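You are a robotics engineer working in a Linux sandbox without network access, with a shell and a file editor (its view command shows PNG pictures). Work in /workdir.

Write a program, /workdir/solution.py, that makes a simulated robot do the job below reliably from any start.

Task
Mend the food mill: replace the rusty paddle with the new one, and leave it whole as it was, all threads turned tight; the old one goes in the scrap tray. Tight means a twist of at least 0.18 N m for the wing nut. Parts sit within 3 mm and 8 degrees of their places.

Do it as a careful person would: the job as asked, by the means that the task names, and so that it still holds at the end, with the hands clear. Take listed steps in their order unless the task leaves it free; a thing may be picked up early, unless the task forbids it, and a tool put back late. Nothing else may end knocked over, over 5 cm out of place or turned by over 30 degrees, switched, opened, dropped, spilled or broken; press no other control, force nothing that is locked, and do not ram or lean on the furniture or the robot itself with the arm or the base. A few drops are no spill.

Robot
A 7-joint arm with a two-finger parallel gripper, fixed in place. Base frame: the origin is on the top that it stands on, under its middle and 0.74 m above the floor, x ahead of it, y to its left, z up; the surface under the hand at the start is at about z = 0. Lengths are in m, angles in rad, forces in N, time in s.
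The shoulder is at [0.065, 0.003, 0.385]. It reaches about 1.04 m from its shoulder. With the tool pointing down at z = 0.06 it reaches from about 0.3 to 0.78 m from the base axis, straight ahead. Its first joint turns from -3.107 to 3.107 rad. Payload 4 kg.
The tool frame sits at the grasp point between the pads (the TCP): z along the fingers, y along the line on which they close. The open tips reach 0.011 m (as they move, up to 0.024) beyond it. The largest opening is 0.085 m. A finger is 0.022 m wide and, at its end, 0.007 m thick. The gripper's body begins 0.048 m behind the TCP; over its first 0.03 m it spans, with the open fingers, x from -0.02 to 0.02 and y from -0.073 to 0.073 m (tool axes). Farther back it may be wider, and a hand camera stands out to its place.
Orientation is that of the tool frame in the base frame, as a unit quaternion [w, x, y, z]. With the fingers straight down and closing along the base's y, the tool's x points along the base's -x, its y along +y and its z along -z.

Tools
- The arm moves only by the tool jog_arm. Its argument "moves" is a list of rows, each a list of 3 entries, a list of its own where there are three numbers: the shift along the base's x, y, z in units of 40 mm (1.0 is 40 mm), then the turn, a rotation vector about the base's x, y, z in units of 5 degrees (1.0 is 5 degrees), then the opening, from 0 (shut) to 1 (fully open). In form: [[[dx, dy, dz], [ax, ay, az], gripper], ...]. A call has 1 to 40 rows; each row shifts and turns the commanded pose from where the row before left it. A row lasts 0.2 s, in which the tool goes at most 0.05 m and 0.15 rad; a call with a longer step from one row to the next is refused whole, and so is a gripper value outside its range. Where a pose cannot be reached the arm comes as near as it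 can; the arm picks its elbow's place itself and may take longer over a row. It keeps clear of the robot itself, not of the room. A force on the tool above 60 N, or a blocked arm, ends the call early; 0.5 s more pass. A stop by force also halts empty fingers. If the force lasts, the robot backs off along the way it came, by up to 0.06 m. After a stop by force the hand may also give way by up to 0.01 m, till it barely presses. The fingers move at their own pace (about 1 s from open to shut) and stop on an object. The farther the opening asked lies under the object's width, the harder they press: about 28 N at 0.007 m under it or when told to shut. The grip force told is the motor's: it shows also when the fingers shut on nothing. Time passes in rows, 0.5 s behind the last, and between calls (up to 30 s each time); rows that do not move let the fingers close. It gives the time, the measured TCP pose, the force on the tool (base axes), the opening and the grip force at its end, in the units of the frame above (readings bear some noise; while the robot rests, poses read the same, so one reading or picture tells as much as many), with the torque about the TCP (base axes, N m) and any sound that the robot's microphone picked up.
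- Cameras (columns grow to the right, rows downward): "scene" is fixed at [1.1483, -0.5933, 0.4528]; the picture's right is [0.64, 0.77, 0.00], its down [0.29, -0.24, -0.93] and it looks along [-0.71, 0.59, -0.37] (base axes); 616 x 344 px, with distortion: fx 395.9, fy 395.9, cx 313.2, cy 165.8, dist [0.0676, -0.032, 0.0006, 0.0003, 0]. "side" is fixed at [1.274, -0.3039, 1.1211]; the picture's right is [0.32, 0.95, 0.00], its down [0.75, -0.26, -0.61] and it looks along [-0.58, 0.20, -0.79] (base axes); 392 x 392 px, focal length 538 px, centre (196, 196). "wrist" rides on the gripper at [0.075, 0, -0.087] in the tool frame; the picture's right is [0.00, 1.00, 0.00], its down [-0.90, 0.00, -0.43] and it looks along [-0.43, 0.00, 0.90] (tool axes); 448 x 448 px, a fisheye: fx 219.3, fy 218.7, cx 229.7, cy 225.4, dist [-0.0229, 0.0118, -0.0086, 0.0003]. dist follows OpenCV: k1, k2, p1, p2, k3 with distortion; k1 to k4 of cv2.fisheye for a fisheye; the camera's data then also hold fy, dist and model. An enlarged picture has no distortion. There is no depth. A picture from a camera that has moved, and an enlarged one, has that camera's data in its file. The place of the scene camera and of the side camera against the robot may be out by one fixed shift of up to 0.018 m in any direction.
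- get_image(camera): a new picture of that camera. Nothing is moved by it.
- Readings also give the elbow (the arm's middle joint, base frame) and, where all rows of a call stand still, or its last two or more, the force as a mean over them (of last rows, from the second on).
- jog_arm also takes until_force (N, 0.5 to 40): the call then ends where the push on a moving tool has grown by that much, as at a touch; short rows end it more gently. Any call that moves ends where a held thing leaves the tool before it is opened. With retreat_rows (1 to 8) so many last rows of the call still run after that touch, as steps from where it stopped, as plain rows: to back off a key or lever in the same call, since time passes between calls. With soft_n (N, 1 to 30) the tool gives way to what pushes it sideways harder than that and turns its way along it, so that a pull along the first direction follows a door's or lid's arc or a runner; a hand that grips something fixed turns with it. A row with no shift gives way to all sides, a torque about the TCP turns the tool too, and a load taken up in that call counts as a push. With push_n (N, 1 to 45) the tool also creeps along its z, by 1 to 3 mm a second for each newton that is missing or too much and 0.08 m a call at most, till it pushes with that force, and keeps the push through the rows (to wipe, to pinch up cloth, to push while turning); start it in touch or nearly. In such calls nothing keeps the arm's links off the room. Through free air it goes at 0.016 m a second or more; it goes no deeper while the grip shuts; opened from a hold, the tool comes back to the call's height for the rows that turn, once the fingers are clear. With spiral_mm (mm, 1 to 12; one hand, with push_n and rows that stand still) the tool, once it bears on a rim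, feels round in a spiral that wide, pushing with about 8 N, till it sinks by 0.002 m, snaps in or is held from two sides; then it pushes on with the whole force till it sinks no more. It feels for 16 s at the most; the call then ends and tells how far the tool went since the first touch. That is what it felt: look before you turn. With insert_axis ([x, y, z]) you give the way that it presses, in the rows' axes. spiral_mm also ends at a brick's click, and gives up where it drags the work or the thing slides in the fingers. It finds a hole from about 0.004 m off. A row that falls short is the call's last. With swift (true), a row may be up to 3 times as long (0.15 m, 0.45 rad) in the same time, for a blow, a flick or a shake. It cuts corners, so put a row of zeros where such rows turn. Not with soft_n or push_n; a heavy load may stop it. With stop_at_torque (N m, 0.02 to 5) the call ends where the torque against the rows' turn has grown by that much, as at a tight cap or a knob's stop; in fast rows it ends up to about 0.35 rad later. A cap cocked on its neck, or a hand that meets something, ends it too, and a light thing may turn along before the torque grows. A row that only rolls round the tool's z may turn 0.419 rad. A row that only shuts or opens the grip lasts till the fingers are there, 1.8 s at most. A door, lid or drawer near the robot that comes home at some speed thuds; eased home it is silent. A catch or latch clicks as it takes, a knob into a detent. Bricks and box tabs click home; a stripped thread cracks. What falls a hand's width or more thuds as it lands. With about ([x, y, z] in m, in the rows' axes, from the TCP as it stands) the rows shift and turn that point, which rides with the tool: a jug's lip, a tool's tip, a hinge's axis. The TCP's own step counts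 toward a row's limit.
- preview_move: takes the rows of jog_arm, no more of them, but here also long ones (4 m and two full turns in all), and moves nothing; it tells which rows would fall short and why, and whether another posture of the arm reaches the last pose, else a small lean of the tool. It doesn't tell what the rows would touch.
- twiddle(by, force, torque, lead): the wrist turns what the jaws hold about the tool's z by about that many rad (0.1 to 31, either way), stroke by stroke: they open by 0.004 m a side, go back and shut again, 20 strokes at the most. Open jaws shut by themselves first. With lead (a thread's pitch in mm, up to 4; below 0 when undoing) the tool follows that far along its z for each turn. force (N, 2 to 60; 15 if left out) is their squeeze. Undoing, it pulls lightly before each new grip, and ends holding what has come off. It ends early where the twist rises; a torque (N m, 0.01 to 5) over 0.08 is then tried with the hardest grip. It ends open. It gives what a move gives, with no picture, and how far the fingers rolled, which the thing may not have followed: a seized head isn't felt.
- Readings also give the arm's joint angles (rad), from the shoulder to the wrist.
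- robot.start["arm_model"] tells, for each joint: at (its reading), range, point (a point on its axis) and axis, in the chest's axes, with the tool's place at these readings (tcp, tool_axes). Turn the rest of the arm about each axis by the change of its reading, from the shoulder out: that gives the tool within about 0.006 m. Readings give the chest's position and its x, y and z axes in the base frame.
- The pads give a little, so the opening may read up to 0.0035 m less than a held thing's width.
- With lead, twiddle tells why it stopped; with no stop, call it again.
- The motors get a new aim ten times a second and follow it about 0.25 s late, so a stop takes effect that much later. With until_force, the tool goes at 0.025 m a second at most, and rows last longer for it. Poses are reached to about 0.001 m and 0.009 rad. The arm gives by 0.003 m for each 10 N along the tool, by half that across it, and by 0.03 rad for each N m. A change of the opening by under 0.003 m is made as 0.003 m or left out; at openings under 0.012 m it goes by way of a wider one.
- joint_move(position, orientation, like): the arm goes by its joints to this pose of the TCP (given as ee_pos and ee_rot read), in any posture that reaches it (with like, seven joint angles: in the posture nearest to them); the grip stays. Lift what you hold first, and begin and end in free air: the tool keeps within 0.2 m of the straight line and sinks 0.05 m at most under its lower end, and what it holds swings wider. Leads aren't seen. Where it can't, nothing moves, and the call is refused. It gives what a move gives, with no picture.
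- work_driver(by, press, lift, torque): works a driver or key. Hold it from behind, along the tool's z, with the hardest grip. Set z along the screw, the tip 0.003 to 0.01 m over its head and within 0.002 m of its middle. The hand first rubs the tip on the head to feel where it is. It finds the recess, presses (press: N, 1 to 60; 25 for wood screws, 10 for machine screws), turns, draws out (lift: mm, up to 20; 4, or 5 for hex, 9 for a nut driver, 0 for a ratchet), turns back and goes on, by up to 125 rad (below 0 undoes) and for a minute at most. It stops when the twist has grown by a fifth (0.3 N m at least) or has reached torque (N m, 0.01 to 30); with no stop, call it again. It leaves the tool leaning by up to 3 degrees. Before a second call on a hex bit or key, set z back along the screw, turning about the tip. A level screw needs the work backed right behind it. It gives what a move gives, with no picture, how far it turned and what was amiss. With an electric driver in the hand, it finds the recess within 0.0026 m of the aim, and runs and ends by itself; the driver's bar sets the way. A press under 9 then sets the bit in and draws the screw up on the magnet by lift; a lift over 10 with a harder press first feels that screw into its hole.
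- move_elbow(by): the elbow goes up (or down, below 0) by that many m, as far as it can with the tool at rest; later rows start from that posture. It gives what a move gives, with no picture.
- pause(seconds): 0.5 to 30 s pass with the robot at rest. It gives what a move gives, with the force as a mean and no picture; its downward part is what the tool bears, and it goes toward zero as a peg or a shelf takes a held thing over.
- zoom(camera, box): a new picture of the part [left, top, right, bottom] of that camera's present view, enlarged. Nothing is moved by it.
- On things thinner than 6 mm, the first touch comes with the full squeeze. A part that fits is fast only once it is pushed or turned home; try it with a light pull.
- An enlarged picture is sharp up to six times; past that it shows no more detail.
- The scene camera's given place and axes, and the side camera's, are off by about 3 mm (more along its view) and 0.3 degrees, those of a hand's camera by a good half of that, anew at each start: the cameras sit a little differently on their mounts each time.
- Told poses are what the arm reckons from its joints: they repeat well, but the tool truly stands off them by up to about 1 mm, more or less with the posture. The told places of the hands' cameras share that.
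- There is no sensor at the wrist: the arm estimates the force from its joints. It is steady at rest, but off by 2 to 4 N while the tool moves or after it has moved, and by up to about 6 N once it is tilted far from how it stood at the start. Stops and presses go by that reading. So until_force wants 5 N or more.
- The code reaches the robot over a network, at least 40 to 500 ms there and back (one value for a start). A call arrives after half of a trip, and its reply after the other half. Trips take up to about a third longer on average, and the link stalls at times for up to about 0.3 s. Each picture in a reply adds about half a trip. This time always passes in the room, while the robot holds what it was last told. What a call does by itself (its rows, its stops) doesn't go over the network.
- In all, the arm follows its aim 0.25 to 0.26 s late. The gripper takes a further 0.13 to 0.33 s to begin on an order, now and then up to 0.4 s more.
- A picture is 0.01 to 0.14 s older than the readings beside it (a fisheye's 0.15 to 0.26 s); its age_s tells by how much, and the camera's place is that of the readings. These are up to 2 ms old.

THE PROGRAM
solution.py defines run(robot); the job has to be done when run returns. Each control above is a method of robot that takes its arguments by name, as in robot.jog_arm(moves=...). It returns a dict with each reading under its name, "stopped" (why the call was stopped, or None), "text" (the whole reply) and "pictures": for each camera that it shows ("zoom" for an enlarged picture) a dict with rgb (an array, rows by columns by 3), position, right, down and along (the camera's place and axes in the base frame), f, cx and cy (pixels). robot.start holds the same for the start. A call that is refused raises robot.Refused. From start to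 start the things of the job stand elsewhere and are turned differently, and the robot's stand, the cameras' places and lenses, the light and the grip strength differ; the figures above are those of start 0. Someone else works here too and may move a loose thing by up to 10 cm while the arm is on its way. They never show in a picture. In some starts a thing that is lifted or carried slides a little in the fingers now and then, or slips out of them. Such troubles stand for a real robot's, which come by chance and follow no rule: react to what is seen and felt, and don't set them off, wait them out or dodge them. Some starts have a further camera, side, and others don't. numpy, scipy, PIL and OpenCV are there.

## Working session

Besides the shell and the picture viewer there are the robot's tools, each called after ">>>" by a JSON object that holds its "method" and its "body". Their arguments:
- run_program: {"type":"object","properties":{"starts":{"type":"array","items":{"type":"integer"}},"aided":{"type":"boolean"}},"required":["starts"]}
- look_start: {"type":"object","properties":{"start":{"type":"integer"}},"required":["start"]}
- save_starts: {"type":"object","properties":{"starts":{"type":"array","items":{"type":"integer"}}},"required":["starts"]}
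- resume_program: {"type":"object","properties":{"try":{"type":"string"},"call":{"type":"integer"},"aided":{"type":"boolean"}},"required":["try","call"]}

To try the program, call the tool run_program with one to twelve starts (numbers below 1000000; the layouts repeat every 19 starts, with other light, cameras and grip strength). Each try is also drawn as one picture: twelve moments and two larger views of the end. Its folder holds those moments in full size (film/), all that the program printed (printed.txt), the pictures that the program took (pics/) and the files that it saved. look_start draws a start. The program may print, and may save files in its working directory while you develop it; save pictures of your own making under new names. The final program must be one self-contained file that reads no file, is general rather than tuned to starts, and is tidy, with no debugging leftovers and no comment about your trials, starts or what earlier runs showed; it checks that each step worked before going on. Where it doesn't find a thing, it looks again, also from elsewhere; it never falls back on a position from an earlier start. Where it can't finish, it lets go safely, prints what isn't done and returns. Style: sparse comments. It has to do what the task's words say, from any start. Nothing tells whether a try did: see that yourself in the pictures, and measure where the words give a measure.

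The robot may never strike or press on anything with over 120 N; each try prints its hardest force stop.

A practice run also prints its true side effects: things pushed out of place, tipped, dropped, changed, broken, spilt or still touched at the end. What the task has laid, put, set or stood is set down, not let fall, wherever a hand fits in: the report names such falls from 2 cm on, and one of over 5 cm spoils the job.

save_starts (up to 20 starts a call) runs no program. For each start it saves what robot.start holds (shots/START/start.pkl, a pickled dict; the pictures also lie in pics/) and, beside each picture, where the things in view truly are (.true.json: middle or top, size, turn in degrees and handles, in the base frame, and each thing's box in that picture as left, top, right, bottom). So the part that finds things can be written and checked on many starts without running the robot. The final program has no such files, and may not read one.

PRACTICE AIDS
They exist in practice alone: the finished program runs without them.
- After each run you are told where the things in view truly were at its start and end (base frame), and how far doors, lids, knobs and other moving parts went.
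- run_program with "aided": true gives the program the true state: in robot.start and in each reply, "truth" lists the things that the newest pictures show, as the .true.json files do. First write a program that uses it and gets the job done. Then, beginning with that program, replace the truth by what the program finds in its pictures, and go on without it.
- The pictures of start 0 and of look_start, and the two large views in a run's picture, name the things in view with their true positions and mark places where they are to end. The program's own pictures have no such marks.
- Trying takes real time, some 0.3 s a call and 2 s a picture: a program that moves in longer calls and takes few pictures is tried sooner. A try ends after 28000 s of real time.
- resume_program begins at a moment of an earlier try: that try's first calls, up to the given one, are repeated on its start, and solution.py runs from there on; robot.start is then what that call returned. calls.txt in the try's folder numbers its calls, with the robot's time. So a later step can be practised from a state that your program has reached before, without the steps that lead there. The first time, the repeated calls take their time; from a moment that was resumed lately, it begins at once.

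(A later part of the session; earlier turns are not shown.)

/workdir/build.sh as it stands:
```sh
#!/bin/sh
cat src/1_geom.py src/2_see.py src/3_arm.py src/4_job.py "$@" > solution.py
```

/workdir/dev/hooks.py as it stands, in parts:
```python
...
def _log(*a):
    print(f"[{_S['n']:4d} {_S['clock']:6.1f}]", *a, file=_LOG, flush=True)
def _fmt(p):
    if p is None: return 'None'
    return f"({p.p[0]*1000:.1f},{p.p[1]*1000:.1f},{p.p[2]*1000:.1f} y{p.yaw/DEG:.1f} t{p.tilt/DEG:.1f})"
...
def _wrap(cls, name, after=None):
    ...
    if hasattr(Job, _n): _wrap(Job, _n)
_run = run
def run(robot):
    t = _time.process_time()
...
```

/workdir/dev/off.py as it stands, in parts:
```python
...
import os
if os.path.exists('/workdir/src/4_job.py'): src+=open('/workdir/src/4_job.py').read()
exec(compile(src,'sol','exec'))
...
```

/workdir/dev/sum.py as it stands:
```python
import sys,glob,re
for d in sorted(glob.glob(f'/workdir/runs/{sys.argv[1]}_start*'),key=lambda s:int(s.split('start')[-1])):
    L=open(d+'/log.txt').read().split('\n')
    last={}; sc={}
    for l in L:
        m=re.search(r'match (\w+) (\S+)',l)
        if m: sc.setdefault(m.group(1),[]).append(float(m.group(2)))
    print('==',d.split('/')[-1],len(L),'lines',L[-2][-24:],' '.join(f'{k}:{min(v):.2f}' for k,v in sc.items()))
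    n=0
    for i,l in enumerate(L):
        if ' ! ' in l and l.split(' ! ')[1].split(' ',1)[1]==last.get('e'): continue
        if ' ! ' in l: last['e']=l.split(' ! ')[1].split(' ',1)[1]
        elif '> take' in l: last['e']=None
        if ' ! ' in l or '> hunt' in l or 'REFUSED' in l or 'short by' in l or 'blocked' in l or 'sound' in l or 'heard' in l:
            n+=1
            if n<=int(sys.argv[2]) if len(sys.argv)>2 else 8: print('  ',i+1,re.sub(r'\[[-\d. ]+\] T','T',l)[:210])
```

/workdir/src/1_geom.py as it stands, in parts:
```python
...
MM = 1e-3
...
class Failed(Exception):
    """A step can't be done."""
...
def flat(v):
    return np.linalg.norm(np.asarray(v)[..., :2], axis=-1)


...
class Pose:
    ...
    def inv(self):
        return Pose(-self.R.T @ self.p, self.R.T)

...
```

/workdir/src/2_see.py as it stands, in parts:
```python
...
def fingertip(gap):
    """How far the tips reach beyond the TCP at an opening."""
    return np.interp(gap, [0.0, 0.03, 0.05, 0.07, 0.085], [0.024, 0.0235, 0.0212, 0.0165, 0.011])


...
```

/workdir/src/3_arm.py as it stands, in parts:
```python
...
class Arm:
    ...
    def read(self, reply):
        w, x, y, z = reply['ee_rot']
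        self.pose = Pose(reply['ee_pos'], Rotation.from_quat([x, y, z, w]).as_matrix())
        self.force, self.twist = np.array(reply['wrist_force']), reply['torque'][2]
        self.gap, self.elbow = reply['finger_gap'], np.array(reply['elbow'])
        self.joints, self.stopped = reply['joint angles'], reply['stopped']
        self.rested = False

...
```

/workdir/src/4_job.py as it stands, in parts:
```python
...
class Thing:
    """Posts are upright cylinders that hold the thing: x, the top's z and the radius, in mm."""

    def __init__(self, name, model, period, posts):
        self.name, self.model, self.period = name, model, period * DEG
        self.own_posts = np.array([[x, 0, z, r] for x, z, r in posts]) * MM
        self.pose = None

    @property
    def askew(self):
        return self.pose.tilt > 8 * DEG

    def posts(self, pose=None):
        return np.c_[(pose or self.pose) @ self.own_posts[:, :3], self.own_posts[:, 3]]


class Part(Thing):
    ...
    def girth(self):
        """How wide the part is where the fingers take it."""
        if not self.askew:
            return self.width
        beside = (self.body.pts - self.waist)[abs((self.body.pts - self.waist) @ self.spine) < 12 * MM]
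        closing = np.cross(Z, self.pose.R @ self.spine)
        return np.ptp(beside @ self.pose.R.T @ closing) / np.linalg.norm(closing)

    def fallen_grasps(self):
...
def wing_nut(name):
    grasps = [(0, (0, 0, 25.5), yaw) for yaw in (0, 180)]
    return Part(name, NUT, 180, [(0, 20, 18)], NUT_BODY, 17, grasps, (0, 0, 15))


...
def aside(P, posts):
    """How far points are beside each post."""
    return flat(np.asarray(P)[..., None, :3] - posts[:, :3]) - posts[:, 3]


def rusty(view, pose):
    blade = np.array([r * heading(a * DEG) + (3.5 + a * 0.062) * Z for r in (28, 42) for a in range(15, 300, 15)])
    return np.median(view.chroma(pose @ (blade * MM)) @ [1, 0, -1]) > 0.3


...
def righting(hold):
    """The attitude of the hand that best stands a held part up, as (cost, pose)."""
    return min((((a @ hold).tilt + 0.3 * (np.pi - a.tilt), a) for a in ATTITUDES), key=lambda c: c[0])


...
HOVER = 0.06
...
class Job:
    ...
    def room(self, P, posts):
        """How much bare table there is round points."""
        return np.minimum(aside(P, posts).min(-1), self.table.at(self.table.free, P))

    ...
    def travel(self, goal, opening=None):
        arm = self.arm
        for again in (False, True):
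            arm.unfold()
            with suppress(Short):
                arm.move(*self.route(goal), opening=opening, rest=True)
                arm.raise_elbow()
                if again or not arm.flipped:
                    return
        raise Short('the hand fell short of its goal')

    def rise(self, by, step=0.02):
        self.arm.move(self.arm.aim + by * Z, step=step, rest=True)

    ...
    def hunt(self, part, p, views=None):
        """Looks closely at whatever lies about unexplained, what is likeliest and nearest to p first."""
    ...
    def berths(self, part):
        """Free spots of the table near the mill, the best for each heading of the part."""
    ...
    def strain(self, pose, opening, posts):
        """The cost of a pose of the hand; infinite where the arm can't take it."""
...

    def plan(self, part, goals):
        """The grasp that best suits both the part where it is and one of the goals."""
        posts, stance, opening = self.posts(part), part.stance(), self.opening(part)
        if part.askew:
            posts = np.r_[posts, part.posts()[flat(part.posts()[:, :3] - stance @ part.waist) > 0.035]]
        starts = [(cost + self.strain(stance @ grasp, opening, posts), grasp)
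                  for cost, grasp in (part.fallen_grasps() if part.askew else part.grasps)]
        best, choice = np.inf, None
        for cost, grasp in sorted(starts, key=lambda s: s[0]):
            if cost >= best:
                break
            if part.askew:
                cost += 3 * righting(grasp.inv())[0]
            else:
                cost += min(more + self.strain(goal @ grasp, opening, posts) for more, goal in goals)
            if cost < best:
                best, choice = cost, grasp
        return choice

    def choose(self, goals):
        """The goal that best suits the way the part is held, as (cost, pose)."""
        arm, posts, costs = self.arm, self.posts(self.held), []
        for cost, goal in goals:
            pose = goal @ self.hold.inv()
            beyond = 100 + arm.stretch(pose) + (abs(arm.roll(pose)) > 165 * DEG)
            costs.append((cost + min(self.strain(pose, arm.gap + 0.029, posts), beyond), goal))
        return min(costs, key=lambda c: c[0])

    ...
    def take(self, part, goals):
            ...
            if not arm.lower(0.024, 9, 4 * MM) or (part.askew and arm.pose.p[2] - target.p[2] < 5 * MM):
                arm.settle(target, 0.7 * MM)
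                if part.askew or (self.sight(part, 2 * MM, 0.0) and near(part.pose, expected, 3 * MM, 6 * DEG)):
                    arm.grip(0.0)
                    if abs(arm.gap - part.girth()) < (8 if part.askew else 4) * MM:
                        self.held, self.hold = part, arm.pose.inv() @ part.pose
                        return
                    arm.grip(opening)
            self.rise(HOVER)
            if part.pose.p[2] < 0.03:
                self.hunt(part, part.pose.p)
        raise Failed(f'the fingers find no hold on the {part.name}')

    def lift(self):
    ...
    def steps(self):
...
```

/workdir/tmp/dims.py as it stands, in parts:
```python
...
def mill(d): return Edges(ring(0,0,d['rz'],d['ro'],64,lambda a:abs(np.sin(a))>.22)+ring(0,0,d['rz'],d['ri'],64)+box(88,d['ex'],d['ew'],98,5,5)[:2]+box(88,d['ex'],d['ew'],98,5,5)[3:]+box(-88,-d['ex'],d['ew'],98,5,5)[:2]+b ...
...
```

```bash
cd /workdir && python - <<'E'
p='src/4_job.py'; s=open(p).read()
s=s.replace('''    grasps = [(0, (0, 0, 25.5), yaw) for yaw in (0, 180)]
    posts = [(x, 10, 17)''','''    grasps = [(abs(x) / 25, (x, 0, 25.5), yaw) for x in range(-54, 55, 18) for yaw in (0, 180)]
    posts = [(x, 10, 17)''')
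s=s.replace('''def rusty(view''','''def clash(pose, opening, posts):
    """How much the fingertips lack of 3 mm of room."""
    tips = pose @ np.array([(x, side * (opening / 2 + y), fingertip(opening))
                            for x in steps(11 * MM, 11 * MM) for y in (0, 8 * MM) for side in (-1, 1)])
    return ((3 * MM - aside(tips, posts)) * (tips[:, None, 2] < posts[:, 2] + 3 * MM)).max(initial=0)


def rusty(view''')
a=s.index('    def plan(self'); b=s.index('    def choose(')
s=s[:a]+'''    def plan(self, part, goals, spurned):
        """The grasp and opening that best suit both the part where it is and one of the goals."""
        posts, stance, starts = self.posts(part), part.stance(), []
        if part.askew:
            posts = np.r_[posts, part.posts()[flat(part.posts()[:, :3] - stance @ part.waist) > 0.035]]
        openings = [(0, self.opening(part))] + [(0.8, part.girth() + 0.01)] * part.loose
        for cost, grasp in part.fallen_grasps() if part.askew else part.grasps:
            pose = stance @ grasp
            for more, opening in openings:
                more += 1.5 * sum(flat(pose.p - p) < 0.01 and abs(opening - gap) < 4 * MM for p, gap in spurned)
                more += self.strain(pose, opening, posts) + 500 * part.loose * clash(pose, opening, posts)
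                starts.append((cost + more, grasp, opening))
        best, choice = np.inf, None
        for cost, grasp, opening in sorted(starts, key=lambda s: s[0]):
            if cost >= best:
                break
            if part.askew:
                cost += 3 * righting(grasp.inv())[0]
            else:
                cost += min(more + self.strain(goal @ grasp, self.opening(part), posts) for more, goal in goals)
            if cost < best:
                best, choice = cost, (grasp, opening)
        return choice

'''+s[b:]
s=s.replace('''        arm = self.arm
        for _ in range(7):
            expected, opening = part.pose, self.opening(part)
            grasp = self.plan(part, goals(part)) or self.plan(part, self.berths(part))
            if grasp is None:
                raise Failed(f'the {part.name} is out of reach')
''','''        arm, spurned = self.arm, []
        for _ in range(9):
            choice = self.plan(part, goals(part), spurned) or self.plan(part, self.berths(part), spurned)
            if choice is None:
                raise Failed(f'the {part.name} is out of reach')
            expected, (grasp, opening) = part.pose, choice
''')
s=s.replace('''            self.rise(HOVER)
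            if part.pose.p[2] < 0.03:
                self.hunt(part, part.pose.p)
''','''            self.rise(HOVER)
            spurned.append((target.p, opening))
            if part.loose:
                self.hunt(part, part.pose.p)
''')
s=s.replace('''    def posts(self, pose=None):
        return np.c_''','''    @property
    def loose(self):
        """Whether it is down on the table and not on the mill."""
        return bool((self.pose @ self.model.pts)[:, 2].min() < 0.035 and self.pose.p[2] < 0.04)

    def posts(self, pose=None):
        return np.c_''')
open(p,'w').write(s)
E
grep -n "p\[2\] [<>] 0.03\|p\[2\] < 0.07" src/4_job.py
```

```text
323:        side, tilt = max(spread / MM, 0.3), 4 if pose.p[2] > 0.03 else 0.3
411:        if not self.sight(part, 0.015, np.pi, 0.01 * (part.pose.p[2] > 0.03)):
598:        if p[2] < 0.07 and lack > 0:
652:                if part.pose.p[2] > 0.03 and flat(p - part.pose.p) < 0.04:
```

```bash
cd /workdir && python - <<'E'
p='src/4_job.py'; s=open(p).read()
s=s.replace('''        return bool((self.pose @ self.model.pts)[:, 2].min() < 0.035 and self.pose.p[2] < 0.04)
''','''        return bool(self.askew or self.pose.p[2] < 0.03)
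''')
s=s.replace("0.01 * (part.pose.p[2] > 0.03))","0.0 if part.loose else 0.01)")
s=s.replace("if part.pose.p[2] > 0.03 and flat(p - part.pose.p) < 0.04:","if not part.loose and flat(p - part.pose.p) < 0.04:")
open(p,'w').write(s)
p='dev/hooks.py'; s=open(p).read()
s=s.replace("_run = run\n","""_wrap(Job, 'plan', lambda s, r, p, *a: _log('  plan', r and (_fmt(r[0]), round(r[1]*1000))))
_unfold = Arm.unfold
def _uf(self):
    if self.flipped: _log('> UNFOLD', np.round(self.joints, 2))
    _unfold(self)
Arm.unfold = _uf
_run = run
""")
open(p,'w').write(s)
p='dev/sum.py'; s=open(p).read()
s=s.replace("or '> hunt' in l","or '> hunt' in l or 'UNFOLD' in l or 'TAKEN' in l or 'stand_up' in l or 'home False' in l")
open(p,'w').write(s)
E
./build.sh dev/hooks.py && python -c "import solution" ; rm -f log.txt
```

```text
(no output)
```

>>> {"method": "run_program", "body": {"starts": [1,2,4,6,7,11,12,13,16,18,0,17]}}

```text
start 1: the program ran to its end; ended at 1145 s after 624 calls; force stops 0; side effects: none; picture: runs/020_start1/film.png
truly, at the start (base frame, m): new paddle middle [0.38, -0.017, 0.042], turned 162.0 degrees; red bridge middle [0.573, -0.205, 0.103], turned 135.0 degrees; mill crank middle [0.58, -0.176, 0.135], turned 75.0 degrees; wing nut middle [0.642, -0.274, 0.118], turned 135.0 degrees; wing nut middle [0.503, -0.136, 0.118], turned 135.0 degrees; rusty paddle middle [0.573, -0.205, 0.086], turned 75.0 degrees; scrap top [0.682, -0.331, 0.004], turned -31.0 degrees; leaflet middle [0.371, -0.502, 0.133], turned 132.0 degrees
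truly, at the end (base frame, m): new paddle middle [0.572, -0.205, 0.086], turned 75.0 degrees; red bridge middle [0.572, -0.205, 0.103], turned 135.0 degrees; mill crank middle [0.579, -0.176, 0.135], turned 75.0 degrees; wing nut middle [0.503, -0.136, 0.118], turned -70.0 degrees; wing nut middle [0.642, -0.274, 0.118], turned -105.0 degrees; rusty paddle middle [0.683, -0.347, 0.046], turned 30.0 degrees; scrap top [0.682, -0.331, 0.004], turned -31.0 degrees; scrap tray middle [0.682, -0.331, 0.011], turned -31.0 degrees; leaflet middle [0.371, -0.502, 0.133], turned 132.0 degrees
The mill is mended.

start 2: the program ran to its end; ended at 1014 s after 551 calls; force stops 0; side effects: none; picture: runs/020_start2/film.png
truly, at the start (base frame, m): new paddle middle [0.385, 0.113, 0.042], turned 160.0 degrees; red bridge middle [0.573, -0.064, 0.103], turned 135.0 degrees; mill crank middle [0.58, -0.035, 0.135], turned 75.0 degrees; wing nut middle [0.642, -0.133, 0.118], turned 135.0 degrees; wing nut middle [0.503, 0.006, 0.118], turned 135.0 degrees; rusty paddle middle [0.573, -0.064, 0.086], turned 75.0 degrees; scrap top [0.757, -0.247, 0.004], turned 135.0 degrees
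truly, at the end (base frame, m): new paddle middle [0.573, -0.064, 0.086], turned 75.0 degrees; red bridge middle [0.572, -0.064, 0.103], turned 135.0 degrees; mill crank middle [0.58, -0.035, 0.135], turned 75.0 degrees; wing nut middle [0.642, -0.133, 0.118], turned -76.0 degrees; wing nut middle [0.503, 0.006, 0.118], turned -64.0 degrees; rusty paddle middle [0.754, -0.248, 0.046], turned 60.0 degrees; scrap top [0.757, -0.247, 0.004], turned 135.0 degrees; scrap tray middle [0.757, -0.247, 0.011], turned 135.0 degrees; leaflet middle [0.431, -0.362, 0.133], turned 151.0 degrees
The mill is mended.

start 4: the program ran to its end; ended at 457 s after 269 calls; force stops 1, the hardest at 74 N; side effects: none; picture: runs/020_start4/film.png
truly, at the start (base frame, m): new paddle middle [0.647, 0.329, 0.042], turned 51.0 degrees; red bridge middle [0.537, 0.099, 0.103], turned 45.0 degrees; mill crank middle [0.566, 0.091, 0.135], turned -15.0 degrees; wing nut middle [0.468, 0.03, 0.118], turned 45.0 degrees; wing nut middle [0.607, 0.168, 0.118], turned 45.0 degrees; rusty paddle middle [0.537, 0.099, 0.086], turned -15.0 degrees; scrap top [0.409, -0.024, 0.004], turned 75.0 degrees; leaflet middle [0.305, 0.345, 0.133], turned 64.0 degrees; scrap tray middle [0.409, -0.024, 0.011], turned 75.0 degrees
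truly, at the end (base frame, m): new paddle middle [0.647, 0.329, 0.042], turned 51.0 degrees; red bridge middle [0.56, 0.048, 0.103], turned 72.0 degrees; mill crank middle [0.642, -0.124, 0.024], turned 0.0 degrees; wing nut middle [0.433, -0.221, 0.01], turned -60.0 degrees; wing nut middle [0.529, -0.186, 0.01], turned -29.0 degrees; rusty paddle middle [0.537, 0.098, 0.086], turned -15.0 degrees; scrap top [0.409, -0.024, 0.004], turned 75.0 degrees; scrap tray middle [0.409, -0.024, 0.011], turned 75.0 degrees; leaflet middle [0.305, 0.345, 0.133], turned 64.0 degrees
Stopped: the hand met something: stopped in row 2: the force on the tool passed its limit at 74 N (the readings are from after the stop); the commanded pose is now the measured one. Not done: taking the mill apart, the rusty paddle into the scrap tray, the new paddle in, the bridge on, the first wing nut tight, the second wing nut tight, the crank on, a last look at the scrap tray.

start 6: the program ran to its end; ended at 1179 s after 577 calls; force stops 0; side effects: none; picture: runs/020_start6/film.png
truly, at the start (base frame, m): new paddle middle [0.638, 0.012, 0.042], turned -129.0 degrees; red bridge middle [0.643, -0.205, 0.103], turned 135.0 degrees; mill crank middle [0.651, -0.176, 0.135], turned 75.0 degrees; wing nut middle [0.713, -0.274, 0.118], turned 135.0 degrees; wing nut middle [0.574, -0.136, 0.118], turned 135.0 degrees; rusty paddle middle [0.643, -0.205, 0.086], turned 75.0 degrees; scrap top [0.782, -0.332, 0.004], turned 149.0 degrees
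truly, at the end (base frame, m): new paddle middle [0.644, -0.205, 0.086], turned 75.0 degrees; red bridge middle [0.643, -0.205, 0.103], turned 135.0 degrees; mill crank middle [0.651, -0.176, 0.135], turned 75.0 degrees; wing nut middle [0.713, -0.274, 0.118], turned -91.0 degrees; wing nut middle [0.574, -0.136, 0.118], turned -75.0 degrees; rusty paddle middle [0.778, -0.333, 0.046], turned 60.0 degrees; scrap top [0.782, -0.332, 0.004], turned 149.0 degrees; scrap tray middle [0.782, -0.332, 0.011], turned 149.0 degrees; leaflet middle [0.467, -0.547, 0.133], turned 132.0 degrees
The mill is mended.

start 7: the program ran to its end; ended at 1248 s after 616 calls; force stops 0; side effects: none; picture: runs/020_start7/film.png
truly, at the start (base frame, m): new paddle middle [0.548, 0.09, 0.042], turned 6.0 degrees; red bridge middle [0.573, -0.205, 0.103], turned 135.0 degrees; mill crank middle [0.58, -0.176, 0.135], turned 75.0 degrees; wing nut middle [0.642, -0.274, 0.118], turned 135.0 degrees; wing nut middle [0.503, -0.136, 0.118], turned 135.0 degrees; rusty paddle middle [0.573, -0.205, 0.086], turned 75.0 degrees; scrap top [0.757, -0.389, 0.004], turned 135.0 degrees; leaflet middle [0.391, -0.443, 0.133], turned 153.0 degrees
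truly, at the end (base frame, m): new paddle middle [0.573, -0.206, 0.086], turned 77.0 degrees; red bridge middle [0.573, -0.206, 0.103], turned 135.0 degrees; mill crank middle [0.579, -0.177, 0.135], turned 77.0 degrees; wing nut middle [0.642, -0.274, 0.118], turned -120.0 degrees; wing nut middle [0.503, -0.136, 0.118], turned -91.0 degrees; rusty paddle middle [0.754, -0.39, 0.046], turned 60.0 degrees; scrap top [0.757, -0.389, 0.004], turned 135.0 degrees; scrap tray middle [0.757, -0.389, 0.011], turned 135.0 degrees; leaflet middle [0.391, -0.443, 0.133], turned 153.0 degrees
The mill is mended.

start 11: the program ran to its end; ended at 1079 s after 626 calls; force stops 0; side effects: none; picture: runs/020_start11/film.png
truly, at the start (base frame, m): new paddle middle [0.248, -0.282, 0.042], turned 180.0 degrees; red bridge middle [0.21, -0.45, 0.103], turned 90.0 degrees; mill crank middle [0.236, -0.435, 0.135], turned 30.0 degrees; wing nut middle [0.21, -0.548, 0.118], turned 90.0 degrees; wing nut middle [0.21, -0.352, 0.118], turned 90.0 degrees; rusty paddle middle [0.21, -0.45, 0.086], turned 30.0 degrees; scrap top [0.238, -0.619, 0.004], turned 128.0 degrees; leaflet middle [-0.061, -0.448, 0.133], turned 92.0 degrees
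truly, at the end (base frame, m): new paddle middle [0.211, -0.45, 0.086], turned 30.0 degrees; red bridge middle [0.21, -0.45, 0.103], turned 90.0 degrees; mill crank middle [0.406, -0.313, 0.024], turned 120.0 degrees; wing nut middle [0.21, -0.548, 0.118], turned -158.0 degrees; wing nut middle [0.21, -0.352, 0.118], turned -153.0 degrees; rusty paddle middle [0.24, -0.625, 0.046], turned 30.0 degrees; scrap top [0.238, -0.619, 0.004], turned 128.0 degrees
Stopped: the crank does not go down to its place. Not done: the crank on, a last look at the scrap tray.

start 12: the program ran to its end; ended at 1152 s after 640 calls; force stops 0; side effects: none; picture: runs/020_start12/film.png
truly, at the start (base frame, m): new paddle middle [0.284, 0.264, 0.042], turned 103.0 degrees; red bridge middle [0.6, 0.26, 0.103], turned 180.0 degrees; mill crank middle [0.585, 0.285, 0.135], turned 120.0 degrees; wing nut middle [0.698, 0.26, 0.118], turned 180.0 degrees; wing nut middle [0.502, 0.26, 0.118], turned 180.0 degrees; rusty paddle middle [0.6, 0.26, 0.086], turned 120.0 degrees; scrap top [0.78, 0.214, 0.004], turned -133.0 degrees; leaflet middle [0.643, -0.044, 0.133], turned 172.0 degrees
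truly, at the end (base frame, m): new paddle middle [0.6, 0.259, 0.086], turned 120.0 degrees; red bridge middle [0.6, 0.259, 0.103], turned -180.0 degrees; mill crank middle [0.586, 0.285, 0.135], turned 120.0 degrees; wing nut middle [0.698, 0.26, 0.118], turned -43.0 degrees; wing nut middle [0.502, 0.26, 0.118], turned -41.0 degrees; rusty paddle middle [0.782, 0.211, 0.046], turned 106.0 degrees; scrap top [0.78, 0.214, 0.004], turned -133.0 degrees; scrap tray middle [0.78, 0.214, 0.011], turned -133.0 degrees; leaflet middle [0.643, -0.044, 0.133], turned 172.0 degrees
The mill is mended.

start 13: the program ran to its end; ended at 1145 s after 572 calls; force stops 0; side effects: none; picture: runs/020_start13/film.png
truly, at the start (base frame, m): new paddle middle [0.038, 0.823, 0.042], turned 167.0 degrees; red bridge middle [0.16, 0.6, 0.103], turned 90.0 degrees; mill crank middle [0.185, 0.615, 0.135], turned 30.0 degrees; wing nut middle [0.16, 0.502, 0.118], turned 90.0 degrees; wing nut middle [0.16, 0.698, 0.118], turned 90.0 degrees; rusty paddle middle [0.16, 0.6, 0.086], turned 30.0 degrees; scrap top [0.195, 0.41, 0.004], turned -133.0 degrees; leaflet middle [-0.129, 0.49, 0.133], turned 102.0 degrees; scrap tray middle [0.195, 0.41, 0.011], turned -133.0 degrees
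truly, at the end (base frame, m): new paddle middle [0.16, 0.599, 0.086], turned 30.0 degrees; red bridge middle [0.16, 0.6, 0.103], turned 90.0 degrees; mill crank middle [0.185, 0.614, 0.135], turned 30.0 degrees; wing nut middle [0.16, 0.502, 0.118], turned -162.0 degrees; wing nut middle [0.16, 0.698, 0.118], turned -163.0 degrees; rusty paddle middle [0.192, 0.411, 0.046], turned 30.0 degrees; scrap top [0.195, 0.41, 0.004], turned -133.0 degrees; scrap tray middle [0.195, 0.41, 0.011], turned -133.0 degrees; leaflet middle [-0.129, 0.49, 0.133], turned 102.0 degrees
The mill is mended.

start 16: the program ran to its end; ended at 1083 s after 580 calls; force stops 0; side effects: none; picture: runs/020_start16/film.png
truly, at the start (base frame, m): new paddle middle [0.325, 0.528, 0.042], turned -24.0 degrees; red bridge middle [0.45, 0.31, 0.103], turned 180.0 degrees; mill crank middle [0.435, 0.336, 0.135], turned 120.0 degrees; wing nut middle [0.548, 0.31, 0.118], turned 180.0 degrees; wing nut middle [0.352, 0.31, 0.118], turned 180.0 degrees; rusty paddle middle [0.45, 0.31, 0.086], turned 120.0 degrees; scrap top [0.71, 0.31, 0.004], turned 180.0 degrees
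truly, at the end (base frame, m): new paddle middle [0.45, 0.31, 0.086], turned 120.0 degrees; red bridge middle [0.45, 0.31, 0.103], turned 180.0 degrees; mill crank middle [0.435, 0.335, 0.135], turned 120.0 degrees; wing nut middle [0.548, 0.31, 0.118], turned -56.0 degrees; wing nut middle [0.352, 0.31, 0.118], turned -20.0 degrees; rusty paddle middle [0.708, 0.309, 0.046], turned 106.0 degrees; scrap top [0.71, 0.31, 0.004], turned 180.0 degrees; scrap tray middle [0.71, 0.31, 0.011], turned 180.0 degrees; leaflet middle [0.581, -0.029, 0.133], turned -174.0 degrees
The mill is mended.

start 18: the program ran to its end; ended at 1166 s after 587 calls; force stops 0; side effects: none; picture: runs/020_start18/film.png
truly, at the start (base frame, m): new paddle middle [0.502, 0.641, 0.042], turned 47.0 degrees; red bridge middle [0.325, 0.523, 0.103], turned 45.0 degrees; mill crank middle [0.354, 0.516, 0.135], turned -15.0 degrees; wing nut middle [0.256, 0.454, 0.118], turned 45.0 degrees; wing nut middle [0.395, 0.592, 0.118], turned 45.0 degrees; rusty paddle middle [0.325, 0.523, 0.086], turned -15.0 degrees; scrap top [0.186, 0.406, 0.004], turned 111.0 degrees; scrap tray middle [0.186, 0.406, 0.011], turned 111.0 degrees; leaflet middle [0.119, 0.769, 0.133], turned 58.0 degrees
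truly, at the end (base frame, m): new paddle middle [0.326, 0.524, 0.086], turned -15.0 degrees; red bridge middle [0.326, 0.523, 0.103], turned 45.0 degrees; mill crank middle [0.354, 0.516, 0.135], turned -15.0 degrees; wing nut middle [0.256, 0.454, 0.118], turned -175.0 degrees; wing nut middle [0.395, 0.592, 0.118], turned -158.0 degrees; rusty paddle middle [0.184, 0.409, 0.046], turned -1.0 degrees; scrap top [0.186, 0.406, 0.004], turned 111.0 degrees; scrap tray middle [0.186, 0.406, 0.011], turned 111.0 degrees
The mill is mended.

start 0: the program ran to its end; ended at 1062 s after 581 calls; force stops 0; side effects: none; picture: runs/020_start0/film.png
truly, at the start (base frame, m): new paddle middle [0.462, 0.11, 0.042], turned -90.0 degrees; red bridge middle [0.537, -0.099, 0.103], turned 135.0 degrees; mill crank middle [0.545, -0.07, 0.135], turned 75.0 degrees; wing nut middle [0.607, -0.168, 0.118], turned 135.0 degrees; wing nut middle [0.468, -0.03, 0.118], turned 135.0 degrees; rusty paddle middle [0.537, -0.099, 0.086], turned 75.0 degrees; scrap top [0.66, -0.236, 0.004], turned -37.0 degrees
truly, at the end (base frame, m): new paddle middle [0.537, -0.099, 0.086], turned 76.0 degrees; red bridge middle [0.537, -0.098, 0.103], turned 135.0 degrees; mill crank middle [0.544, -0.07, 0.134], turned 76.0 degrees; wing nut middle [0.607, -0.168, 0.118], turned -77.0 degrees; wing nut middle [0.468, -0.03, 0.118], turned -73.0 degrees; rusty paddle middle [0.659, -0.237, 0.046], turned 75.0 degrees; scrap top [0.66, -0.236, 0.004], turned -37.0 degrees; scrap tray middle [0.66, -0.236, 0.011], turned -37.0 degrees; leaflet middle [0.361, -0.335, 0.133], turned 127.0 degrees
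The mill is mended.

start 17: the program ran to its end; ended at 1083 s after 569 calls; force stops 0; side effects: none; picture: runs/020_start17/film.png
truly, at the start (base frame, m): new paddle middle [0.416, 0.049, 0.042], turned -151.0 degrees; red bridge middle [0.537, -0.24, 0.103], turned 135.0 degrees; mill crank middle [0.545, -0.212, 0.135], turned 75.0 degrees; wing nut middle [0.607, -0.31, 0.118], turned 135.0 degrees; wing nut middle [0.468, -0.171, 0.118], turned 135.0 degrees; rusty paddle middle [0.537, -0.24, 0.086], turned 75.0 degrees; scrap top [0.721, -0.424, 0.004], turned 135.0 degrees
truly, at the end (base frame, m): new paddle middle [0.538, -0.24, 0.086], turned 75.0 degrees; red bridge middle [0.538, -0.241, 0.103], turned 135.0 degrees; mill crank middle [0.546, -0.212, 0.135], turned 75.0 degrees; wing nut middle [0.607, -0.31, 0.118], turned -63.0 degrees; wing nut middle [0.468, -0.171, 0.118], turned -115.0 degrees; rusty paddle middle [0.72, -0.425, 0.046], turned 75.0 degrees; scrap top [0.721, -0.424, 0.004], turned 135.0 degrees; scrap tray middle [0.721, -0.424, 0.011], turned 135.0 degrees; leaflet middle [0.402, -0.482, 0.133], turned 142.0 degrees
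The mill is mended.
```

```bash
cd /workdir && cp -r src old/src_020 && python dev/sum.py 020 12; tail -42 runs/020_start4/log.txt | cut -c1-230
```

```text
== 020_start0 546 lines  581 1062.0] end; cpu 39 MILL:0.71 TRAY:0.55 PADDLE:0.52 NUT:0.57 CRANK:0.58 BRIDGE:0.56 SHAFT:0.83
   1 [   0    0.0] > UNFOLD [ 2.07 -0.7   1.37  1.76  0.69  1.56  2.37]
   11 [  20   38.3] > hunt new paddle
== 020_start1 581 lines  624 1144.9] end; cpu 53 MILL:0.73 TRAY:0.50 PADDLE:0.62 NUT:0.01 CRANK:0.68 BRIDGE:0.61 SHAFT:0.75
   9 [  18   32.2] > hunt new paddle
   210 [ 248  438.7]     jog_arm {} n 21 [585.2  31.1 163.2] F T -0.01 gap 0.0 | stopped in row 13: the held thing left the tool; the commanded pose is now the measured on | heard: thud
   211 [ 248  438.7] ! set_down Lost it slipped out of the fingers
   212 [ 249  440.0] > hunt second wing nut
   344 [ 361  629.3] > hunt first wing nut
   450 [ 488  871.0]     jog_arm {} n 24 [558.4  79.7 167.1] F T 0.0 gap 0.0 | stopped in row 8: the held thing left the tool; the commanded pose is now the measured one | heard: thud
   451 [ 488  871.0] ! screw Lost it slipped out of the fingers
   452 [ 489  872.2] > hunt second wing nut
== 020_start2 535 lines  551 1014.2] end; cpu 40 MILL:0.71 TRAY:0.69 PADDLE:0.53 NUT:0.63 CRANK:0.66 BRIDGE:0.62 SHAFT:0.74
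   9 [  19   36.2] > hunt new paddle
== 020_start4 245 lines  269  456.6] end; cpu 27 MILL:0.76 TRAY:0.61 PADDLE:0.97 NUT:0.81 CRANK:0.53 BRIDGE:0.63 BRIDGE_BODY:0.68
   9 [  18   29.9] > hunt new paddle
   234 [ 258  432.7] ! set_down Lost it slipped out of the fingers
   235 [ 259  433.9] > hunt bridge
   241 [ 268  454.6] ! take Failed the hand met something: stopped in row 2: the force on the tool passed its limit at 74 N (the readings are from after the stop); the commanded pose is now the measured one
== 020_start6 536 lines  577 1179.3] end; cpu 40 MILL:0.71 TRAY:0.49 PADDLE:0.55 NUT:0.57 CRANK:0.62 BRIDGE:0.57 SHAFT:0.77
   9 [  18   36.2] > hunt new paddle
== 020_start7 569 lines  616 1248.2] end; cpu 50 MILL:0.70 TRAY:0.72 PADDLE:0.52 NUT:0.02 CRANK:0.61 BRIDGE:0.62 SHAFT:0.82
   9 [  19   38.5] > hunt new paddle
   336 [ 356  685.8]     jog_arm {} n 29 [507.9 -68.7 165. ] F T 0.06 gap 0.0 | stopped in row 21: the held thing left the tool; the commanded pose is now the measured on | heard: thud
   337 [ 356  685.8] ! screw Lost it slipped out of the fingers
   338 [ 357  687.2] > hunt first wing nut
   345 [ 368  712.7] > hunt first wing nut
== 020_start11 600 lines  626 1079.0] end; cpu 43 MILL:0.77 TRAY:0.69 PADDLE:0.61 NUT:0.12 CRANK:0.68 BRIDGE:0.61 SHAFT:0.69
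   9 [  18   29.6] > hunt new paddle
   584 [ 616 1062.2] ! seat Failed the crank does not go down to its place
== 020_start12 583 lines  640 1152.1] end; cpu 52 MILL:0.73 TRAY:0.62 PADDLE:0.61 NUT:0.62 CRANK:0.63 CRANK_BODY:0.62 BRIDGE:0.60 SHAFT:0.85
   9 [  18   30.5] > hunt new paddle
   32 [  40   76.1]     jog_arm {} n 23 [427.3 381.1 168.8] F T 0.16 gap 0.0 | stopped in row 13: the held thing left the tool; the commanded pose is now the measured on | heard: thud
   33 [  40   76.1] ! set_down Lost it slipped out of the fingers
   34 [  41   77.3] > hunt crank
   45 [  58  106.9] > stand_up crank
   46 [  60  114.4] > UNFOLD [ 0.44  1.21 -0.48  1.14 -3.02 -1.26  2.36]
   47 [  62  117.2] REFUSED joint_move it found no way there; nothing moved
   48 [  64  118.4] REFUSED joint_move it found no way there; nothing moved
   49 [  66  119.7] REFUSED joint_move it found no way there; nothing moved
   50 [  68  120.9] REFUSED joint_move it found no way there; nothing moved
   54 [  73  133.8] > hunt crank
   55 [  73  133.8] > UNFOLD [ 0.31  1.3  -0.87  1.07 -2.68 -1.4   2.15]
== 020_start13 534 lines  572 1145.0] end; cpu 39 MILL:0.75 TRAY:0.66 PADDLE:0.69 NUT:0.70 CRANK:0.66 BRIDGE:0.58 SHAFT:0.81
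   9 [  18   33.8] > hunt new paddle
== 020_start16 542 lines  580 1082.7] end; cpu 40 MILL:0.74 TRAY:0.65 PADDLE:0.62 NUT:0.65 CRANK:0.59 BRIDGE:0.61 SHAFT:0.84
   9 [  18   33.1] > hunt new paddle
== 020_start17 553 lines  569 1082.9] end; cpu 40 MILL:0.73 TRAY:0.70 PADDLE:0.62 NUT:0.60 CRANK:0.55 BRIDGE:0.63 SHAFT:0.75
   1 [   0    0.0] > UNFOLD [ 2.23 -0.84  1.34  1.61  0.82  1.72  2.29]
   12 [  20   39.4] > hunt new paddle
== 020_start18 564 lines  587 1165.6] end; cpu 48 MILL:0.80 TRAY:0.57 PADDLE:0.68 NUT:0.72 CRANK:0.69 BRIDGE:0.64 NUT_BODY:0.49 SHAFT:0.85
   9 [  18   32.5] > hunt new paddle
   333 [ 334  625.2] ! lift Lost it slipped out of the fingers
   334 [ 335  626.5] > hunt first wing nut
   345 [ 350  657.2] > hunt first wing nut
[ 237  398.8]   pull True 140.0 16.6
[ 237  398.8] > lift 
[ 239  401.4]   match NUT 0.88 (468.9,28.3,154.0 y-109.0 t0.3) pic 53
[ 239  401.4]   match NUT 0.88 (468.9,28.3,154.1 y-109.0 t0.2) pic 53
[ 239  401.4]   hold [ 0.22  0.49 22.23] axis [0.1 0.3] yaw -157.3 gap 16.6
[ 239  401.4] > set_down second wing nut
[ 241  407.2]   vacant (433.5,-221.6,0.0 y120.0 t0.0) pic 54
[ 242  408.8] > seat 
[ 243  408.8]   match NUT 0.85 (433.2,-221.6,29.5 y120.0 t0.2) pic 55
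[ 243  408.8]   match NUT 0.85 (433.2,-221.6,29.5 y120.0 t0.3) pic 55
[ 243  408.8]   hold [ 0.22  0.48 22.24] axis [0.2 0.3] yaw -157.3 gap 16.6
[ 244  410.4]   settled [-0.27  0.46 -0.54] [-0.15 -0.09 -0.03] at (433.7,-221.0,32.2 y-37.3 t179.6) roll -7
[ 245  412.5]     jog_arm {'until_force': 6} n 8 [ 433.6 -221.1   24.5] F [ 1.3 -1.4  0.5] T -0.14 gap 16.6 | stopped in row 7: the force on the tool changed by as much as was asked; the commanded pos | 
[ 245  412.5] > release 
[ 246  414.1]   grip 46 gap 46.8 F [ 1.2 -1.3 -0.2] T -0.1 j [-0.62  0.95 -0.13  1.9   0.37  0.31 -0.46]
[ 248  416.7]   match NUT 0.91 (433.4,-222.3,0.1 y120.4 t0.1) pic 56
[ 248  416.7] > bring bridge
[ 248  416.7] > take bridge
[ 248  416.7]   plan ('(0.0,0.0,25.5 y0.0 t180.0)', 57)
[ 250  421.3]   match BRIDGE 0.75 (537.9,98.9,98.1 y44.9 t0.3) pic 57
[ 251  423.1]   settled [-0.21  0.41 -0.69] [ 0.11  0.04 -0.14] at (537.9,98.9,147.6 y44.9 t180.0) roll 33
[ 252  424.9]     jog_arm {'until_force': 9} n 6 [537.2  99.  122.6] F [0.4 0.2 0.3] T -0.13 gap 57.6 |  | 
[ 253  426.0]   settled [-0.51  0.11 -0.49] [ 0.11  0.04 -0.14] at (537.9,98.9,123.6 y44.9 t180.0) roll 33
[ 254  426.0]   match BRIDGE 0.63 (538.2,98.7,98.1 y44.9 t0.1) pic 58
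[ 255  428.0]   grip 0 gap 28.1 F [0.1 0.1 0.1] T -0.11 j [-0.14  0.88 -0.56  1.69  0.63  0.76  0.05]
[ 255  428.0] > lift 
[ 257  430.6]   match BRIDGE 0.70 (538.3,98.5,134.3 y44.8 t0.0) pic 59
[ 257  430.6]   match BRIDGE 0.71 (538.4,98.6,134.3 y44.8 t0.2) pic 59
[ 257  430.6]   hold [ 0.54  0.33 24.97] axis [ 0.  -0.2] yaw 0.0 gap 28.1
[ 257  430.6] > set_down bridge
[ 258  432.7]     jog_arm {} n 21 [545.4   7.8 164.5] F [ 2.2 -0.7  1. ] T 0.03 gap 0.0 | stopped in row 6: the held thing left the tool; the commanded pose is now the measured one | 
[ 258  432.7] ! set_down Lost it slipped out of the fingers
[ 259  433.9] > hunt bridge
[ 265  441.6]   discover BRIDGE_BODY [0.45 0.45 0.45 0.44] (548.8,49.9,30.7 y-135.5 t89.1) near [545.   8.   0.] pics [61, 62]
[ 266  441.6]   match BRIDGE_BODY 0.68 (543.8,44.9,30.7 y-135.5 t89.2) pic 63
[ 266  441.6] > take bridge
[ 266  441.6]   plan ('(-8.3,12.2,6.6 y35.1 t96.4)', 28)
[ 268  454.6]     jog_arm {} n 3 [552.3  48.4 126.9] F [-0.8 -1.1  1.8] T -0.01 gap 33.5 | stopped in row 2: the force on the tool passed its limit at 74 N (the readings are from af | 
[ 268  454.6] ! take Failed the hand met something: stopped in row 2: the force on the tool passed its limit at 74 N (the readings are from after the stop); the commanded pose is now the measured one
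[ 268  454.6] ! bring Failed the hand met something: stopped in row 2: the force on the tool passed its limit at 74 N (the readings are from after the stop); the commanded pose is now the measured one
[ 268  454.6] > withdraw 
[ 269  456.6] end; cpu 27
```

```bash
cd /workdir && grep -n "study shaft" runs/020_start11/log.txt; awk '/study shaft/{f=1} f' runs/020_start11/log.txt | cut -c1-170 | head -70
```

```text
519:[ 551  980.4] > study shaft
[ 551  980.4] > study shaft
[ 553  986.5]   match SHAFT 0.69 (206.5,-448.0,44.0 y30.1 t2.8) pic 117
[ 553  986.5] > bring crank
[ 553  986.5] > take crank
[ 553  986.5]   plan ('(24.0,0.0,26.0 y180.0 t180.0)', 53)
[ 555  991.8]   match CRANK 0.78 (419.6,-336.7,0.2 y119.8 t0.2) pic 118
[ 556  993.7]   settled [ 0.07 -0.18  0.65] [-0.16 -0.04  0.26] at (407.6,-315.9,50.2 y-60.2 t180.0) roll -18
[ 557  995.5]     jog_arm {'until_force': 9} n 6 [ 407.1 -316.4   26.3] F [-0.2  0.3  0.5] T 0.09 gap 53.2 |  | 
[ 558  996.6]   settled [-0.33 -0.48  0.55] [-0.16 -0.04  0.26] at (407.6,-315.9,26.2 y-60.2 t180.0) roll -18
[ 559  996.6]   match CRANK 0.74 (419.4,-336.9,0.3 y119.8 t0.3) pic 119
[ 560  998.7]   grip 0 gap 24.1 F [0.2 0.1 0.3] T 0.07 j [-0.66  0.96  0.12  1.78 -0.25  0.42 -0.09]
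[ 560  998.7] > lift 
[ 562 1001.2]   match CRANK 0.68 (419.2,-336.9,36.5 y120.0 t0.5) pic 120
[ 562 1001.2]   match CRANK 0.68 (419.2,-336.9,36.4 y119.9 t0.5) pic 120
[ 562 1001.2]   hold [23.78  0.69 26.36] axis [-0.2  0.5] yaw -179.9 gap 24.1
[ 562 1001.2] > fit crank
[ 563 1006.5] > seat 
[ 564 1006.5]   match CRANK 0.79 (206.9,-448.3,141.6 y30.1 t0.1) pic 121
[ 564 1006.5]   match CRANK 0.79 (207.0,-448.2,141.4 y30.1 t0.3) pic 121
[ 564 1006.5]   hold [23.76  0.74 26.44] axis [-0.1  0.4] yaw -179.9 gap 24.1
[ 566 1008.9]   settled [-0.02 -0.27  0.42] [-0.   -0.1   0.08] at (227.4,-436.8,157.5 y-149.8 t179.6) roll -81
[ 567 1010.5]     jog_arm {'until_force': 6} n 13 [ 227.9 -437.5  154.8] F [ 0.5 -1.2  0.6] T -0.04 gap 24.1 | stopped in row 5: the force on the tool changed by as much 
[ 568 1011.8]     jog_arm {'until_force': 9} n 12 [ 227.8 -438.   154.8] F [ 0.8 -1.3  0.3] T 0.0 gap 24.1 | stopped in row 4: the force on the tool changed by as much as
[ 570 1013.0]   match CRANK 0.79 (206.7,-448.2,131.1 y30.3 t0.2) pic 122
[ 570 1013.0]   match CRANK 0.78 (206.8,-448.2,130.9 y30.3 t0.3) pic 122
[ 570 1013.0]   hold [23.74  0.8  26.42] axis [-0.2  0.1] yaw 179.9 gap 24.1
[ 572 1015.4]   settled [ 0.42  0.26 -0.38] [0.32 0.11 0.12] at (227.4,-436.9,157.5 y-150.0 t179.8) roll -81
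[ 573 1016.8]     jog_arm {'until_force': 6} n 13 [ 227.8 -436.8  154.7] F [-1.1  0.   1.7] T 0.11 gap 24.1 | stopped in row 4: the force on the tool changed by as much a
[ 574 1018.2]     jog_arm {'until_force': 9} n 12 [ 227.8 -437.6  154.5] F [-0.1  0.5  1.9] T 0.11 gap 24.1 | stopped in row 4: the force on the tool changed by as much a
[ 576 1019.4]   match CRANK 0.78 (206.2,-447.6,131.2 y30.4 t0.5) pic 123
[ 576 1019.4]   match CRANK 0.78 (206.3,-447.6,131.0 y30.4 t0.5) pic 123
[ 576 1019.4]   hold [23.72  0.86 26.39] axis [-0.2 -0.2] yaw 179.7 gap 24.1
[ 580 1023.3]   settled [ 0.3  -0.12  0.62] [-0.11  0.12 -0.17] at (226.3,-437.5,157.5 y-150.2 t179.7) roll -81
[ 581 1024.8]     jog_arm {'until_force': 6} n 13 [ 226.7 -437.5  154.5] F [-0.3 -1.1  0.3] T 0.23 gap 24.1 | stopped in row 5: the force on the tool changed by as much a
[ 582 1026.2]     jog_arm {'until_force': 9} n 12 [ 226.6 -437.9  154.5] F [-0.1 -1.6  0.4] T 0.18 gap 24.1 | stopped in row 4: the force on the tool changed by as much a
[ 584 1027.4]   match CRANK 0.82 (205.6,-448.0,131.0 y29.9 t0.3) pic 124
[ 584 1027.4]   match CRANK 0.82 (205.7,-447.9,130.9 y29.9 t0.2) pic 124
[ 584 1027.4]   hold [23.69  0.89 26.36] axis [-0.3 -0.3] yaw 179.7 gap 24.1
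[ 586 1029.9]   settled [-0.21 -0.18 -0.2 ] [-0.1   0.14 -0.05] at (228.3,-436.3,157.5 y-150.2 t179.6) roll -81
[ 587 1031.4]     jog_arm {'until_force': 6} n 13 [ 228.  -436.6  154.4] F [ 0.4 -0.8  0.6] T 0.04 gap 24.1 | stopped in row 5: the force on the tool changed by as much a
[ 588 1032.7]     jog_arm {'until_force': 9} n 11 [ 228.2 -436.7  154.4] F [ 0.2 -0.4  1. ] T 0.03 gap 24.1 | stopped in row 4: the force on the tool changed by as much a
[ 590 1033.9]   match CRANK 0.78 (207.0,-446.8,130.7 y29.9 t0.4) pic 125
[ 590 1033.9]   match CRANK 0.78 (207.0,-446.8,130.7 y30.0 t0.2) pic 125
[ 590 1033.9]   hold [23.7   0.87 26.34] axis [-0.4 -0.1] yaw 179.9 gap 24.1
[ 592 1036.3]   settled [-0.05  0.49  0.48] [ 0.1  -0.13 -0.2 ] at (227.9,-438.0,157.5 y-150.0 t179.6) roll -81
[ 593 1037.8]     jog_arm {'until_force': 6} n 13 [ 227.6 -438.1  154.6] F [-0.8 -1.3  0.4] T 0.13 gap 24.1 | stopped in row 4: the force on the tool changed by as much a
[ 594 1039.3]     jog_arm {'until_force': 9} n 12 [ 227.8 -438.4  154.5] F [ 0.1 -0.8  0.2] T 0.09 gap 24.1 | stopped in row 5: the force on the tool changed by as much a
[ 596 1040.4]   match CRANK 0.78 (207.2,-448.6,131.4 y30.3 t0.3) pic 126
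[ 596 1040.4]   match CRANK 0.78 (207.2,-448.6,131.4 y30.3 t0.2) pic 126
[ 596 1040.4]   hold [23.7   0.85 26.31] axis [-0.4  0. ] yaw 179.9 gap 24.1
[ 597 1042.1]   settled [0.16 0.01 0.21] [-0.    0.31  0.1 ] at (226.6,-435.9,157.5 y-149.9 t179.6) roll -81
[ 598 1043.6]     jog_arm {'until_force': 6} n 13 [ 226.7 -435.7  154.4] F [ 0.5 -1.2  0.6] T 0.16 gap 24.1 | stopped in row 5: the force on the tool changed by as much a
[ 599 1045.0]     jog_arm {'until_force': 9} n 12 [ 226.5 -435.9  154.3] F [ 0.2 -0.3  0.7] T 0.05 gap 24.1 | stopped in row 4: the force on the tool changed by as much a
[ 601 1046.2]   match CRANK 0.79 (206.3,-445.9,130.8 y30.3 t0.4) pic 127
[ 601 1046.2]   match CRANK 0.80 (206.3,-445.8,130.7 y30.3 t0.3) pic 127
[ 601 1046.2]   hold [23.69  0.89 26.28] axis [-0.5  0. ] yaw 179.9 gap 24.1
[ 603 1048.6]   settled [-0.25  0.3  -0.18] [ 0.25 -0.14  0.1 ] at (225.1,-438.2,157.5 y-149.9 t179.5) roll -81
[ 604 1050.2]     jog_arm {'until_force': 6} n 13 [ 225.3 -438.   154.8] F [ 0.  -2.4  1.3] T 0.08 gap 24.1 | stopped in row 5: the force on the tool changed by as much a
[ 605 1051.5]     jog_arm {'until_force': 9} n 12 [ 225.4 -438.5  154.8] F [ 0.2 -1.7  1.3] T 0.03 gap 24.1 | stopped in row 4: the force on the tool changed by as much a
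[ 607 1052.7]   match CRANK 0.78 (205.0,-448.5,130.8 y30.4 t0.3) pic 128
[ 607 1052.7]   match CRANK 0.78 (205.0,-448.5,130.7 y30.3 t0.3) pic 128
[ 607 1052.7]   hold [23.68  0.91 26.26] axis [-0.6 -0.1] yaw 179.9 gap 24.1
[ 613 1058.2]   settled [-0.16  0.54  0.  ] [0.1  0.15 0.02] at (229.3,-435.8,157.5 y-150.0 t179.4) roll -81
[ 614 1059.7]     jog_arm {'until_force': 6} n 13 [ 229.1 -436.1  154.4] F [-0.1  0.4  0.7] T 0.0 gap 24.1 | stopped in row 5: the force on the tool changed by as much as
[ 615 1061.0]     jog_arm {'until_force': 9} n 11 [ 229.1 -436.6  154.4] F [-0.7  0.4  0.9] T -0.1 gap 24.1 | stopped in row 4: the force on the tool changed by as much a
[ 616 1062.2] ! seat Failed the crank does not go down to its place
[ 616 1062.2] ! fit Failed the crank does not go down to its place
[ 616 1062.2] ! bring Failed the crank does not go down to its place
[ 616 1062.2] > withdraw 
[ 616 1062.2] > set_down crank
```

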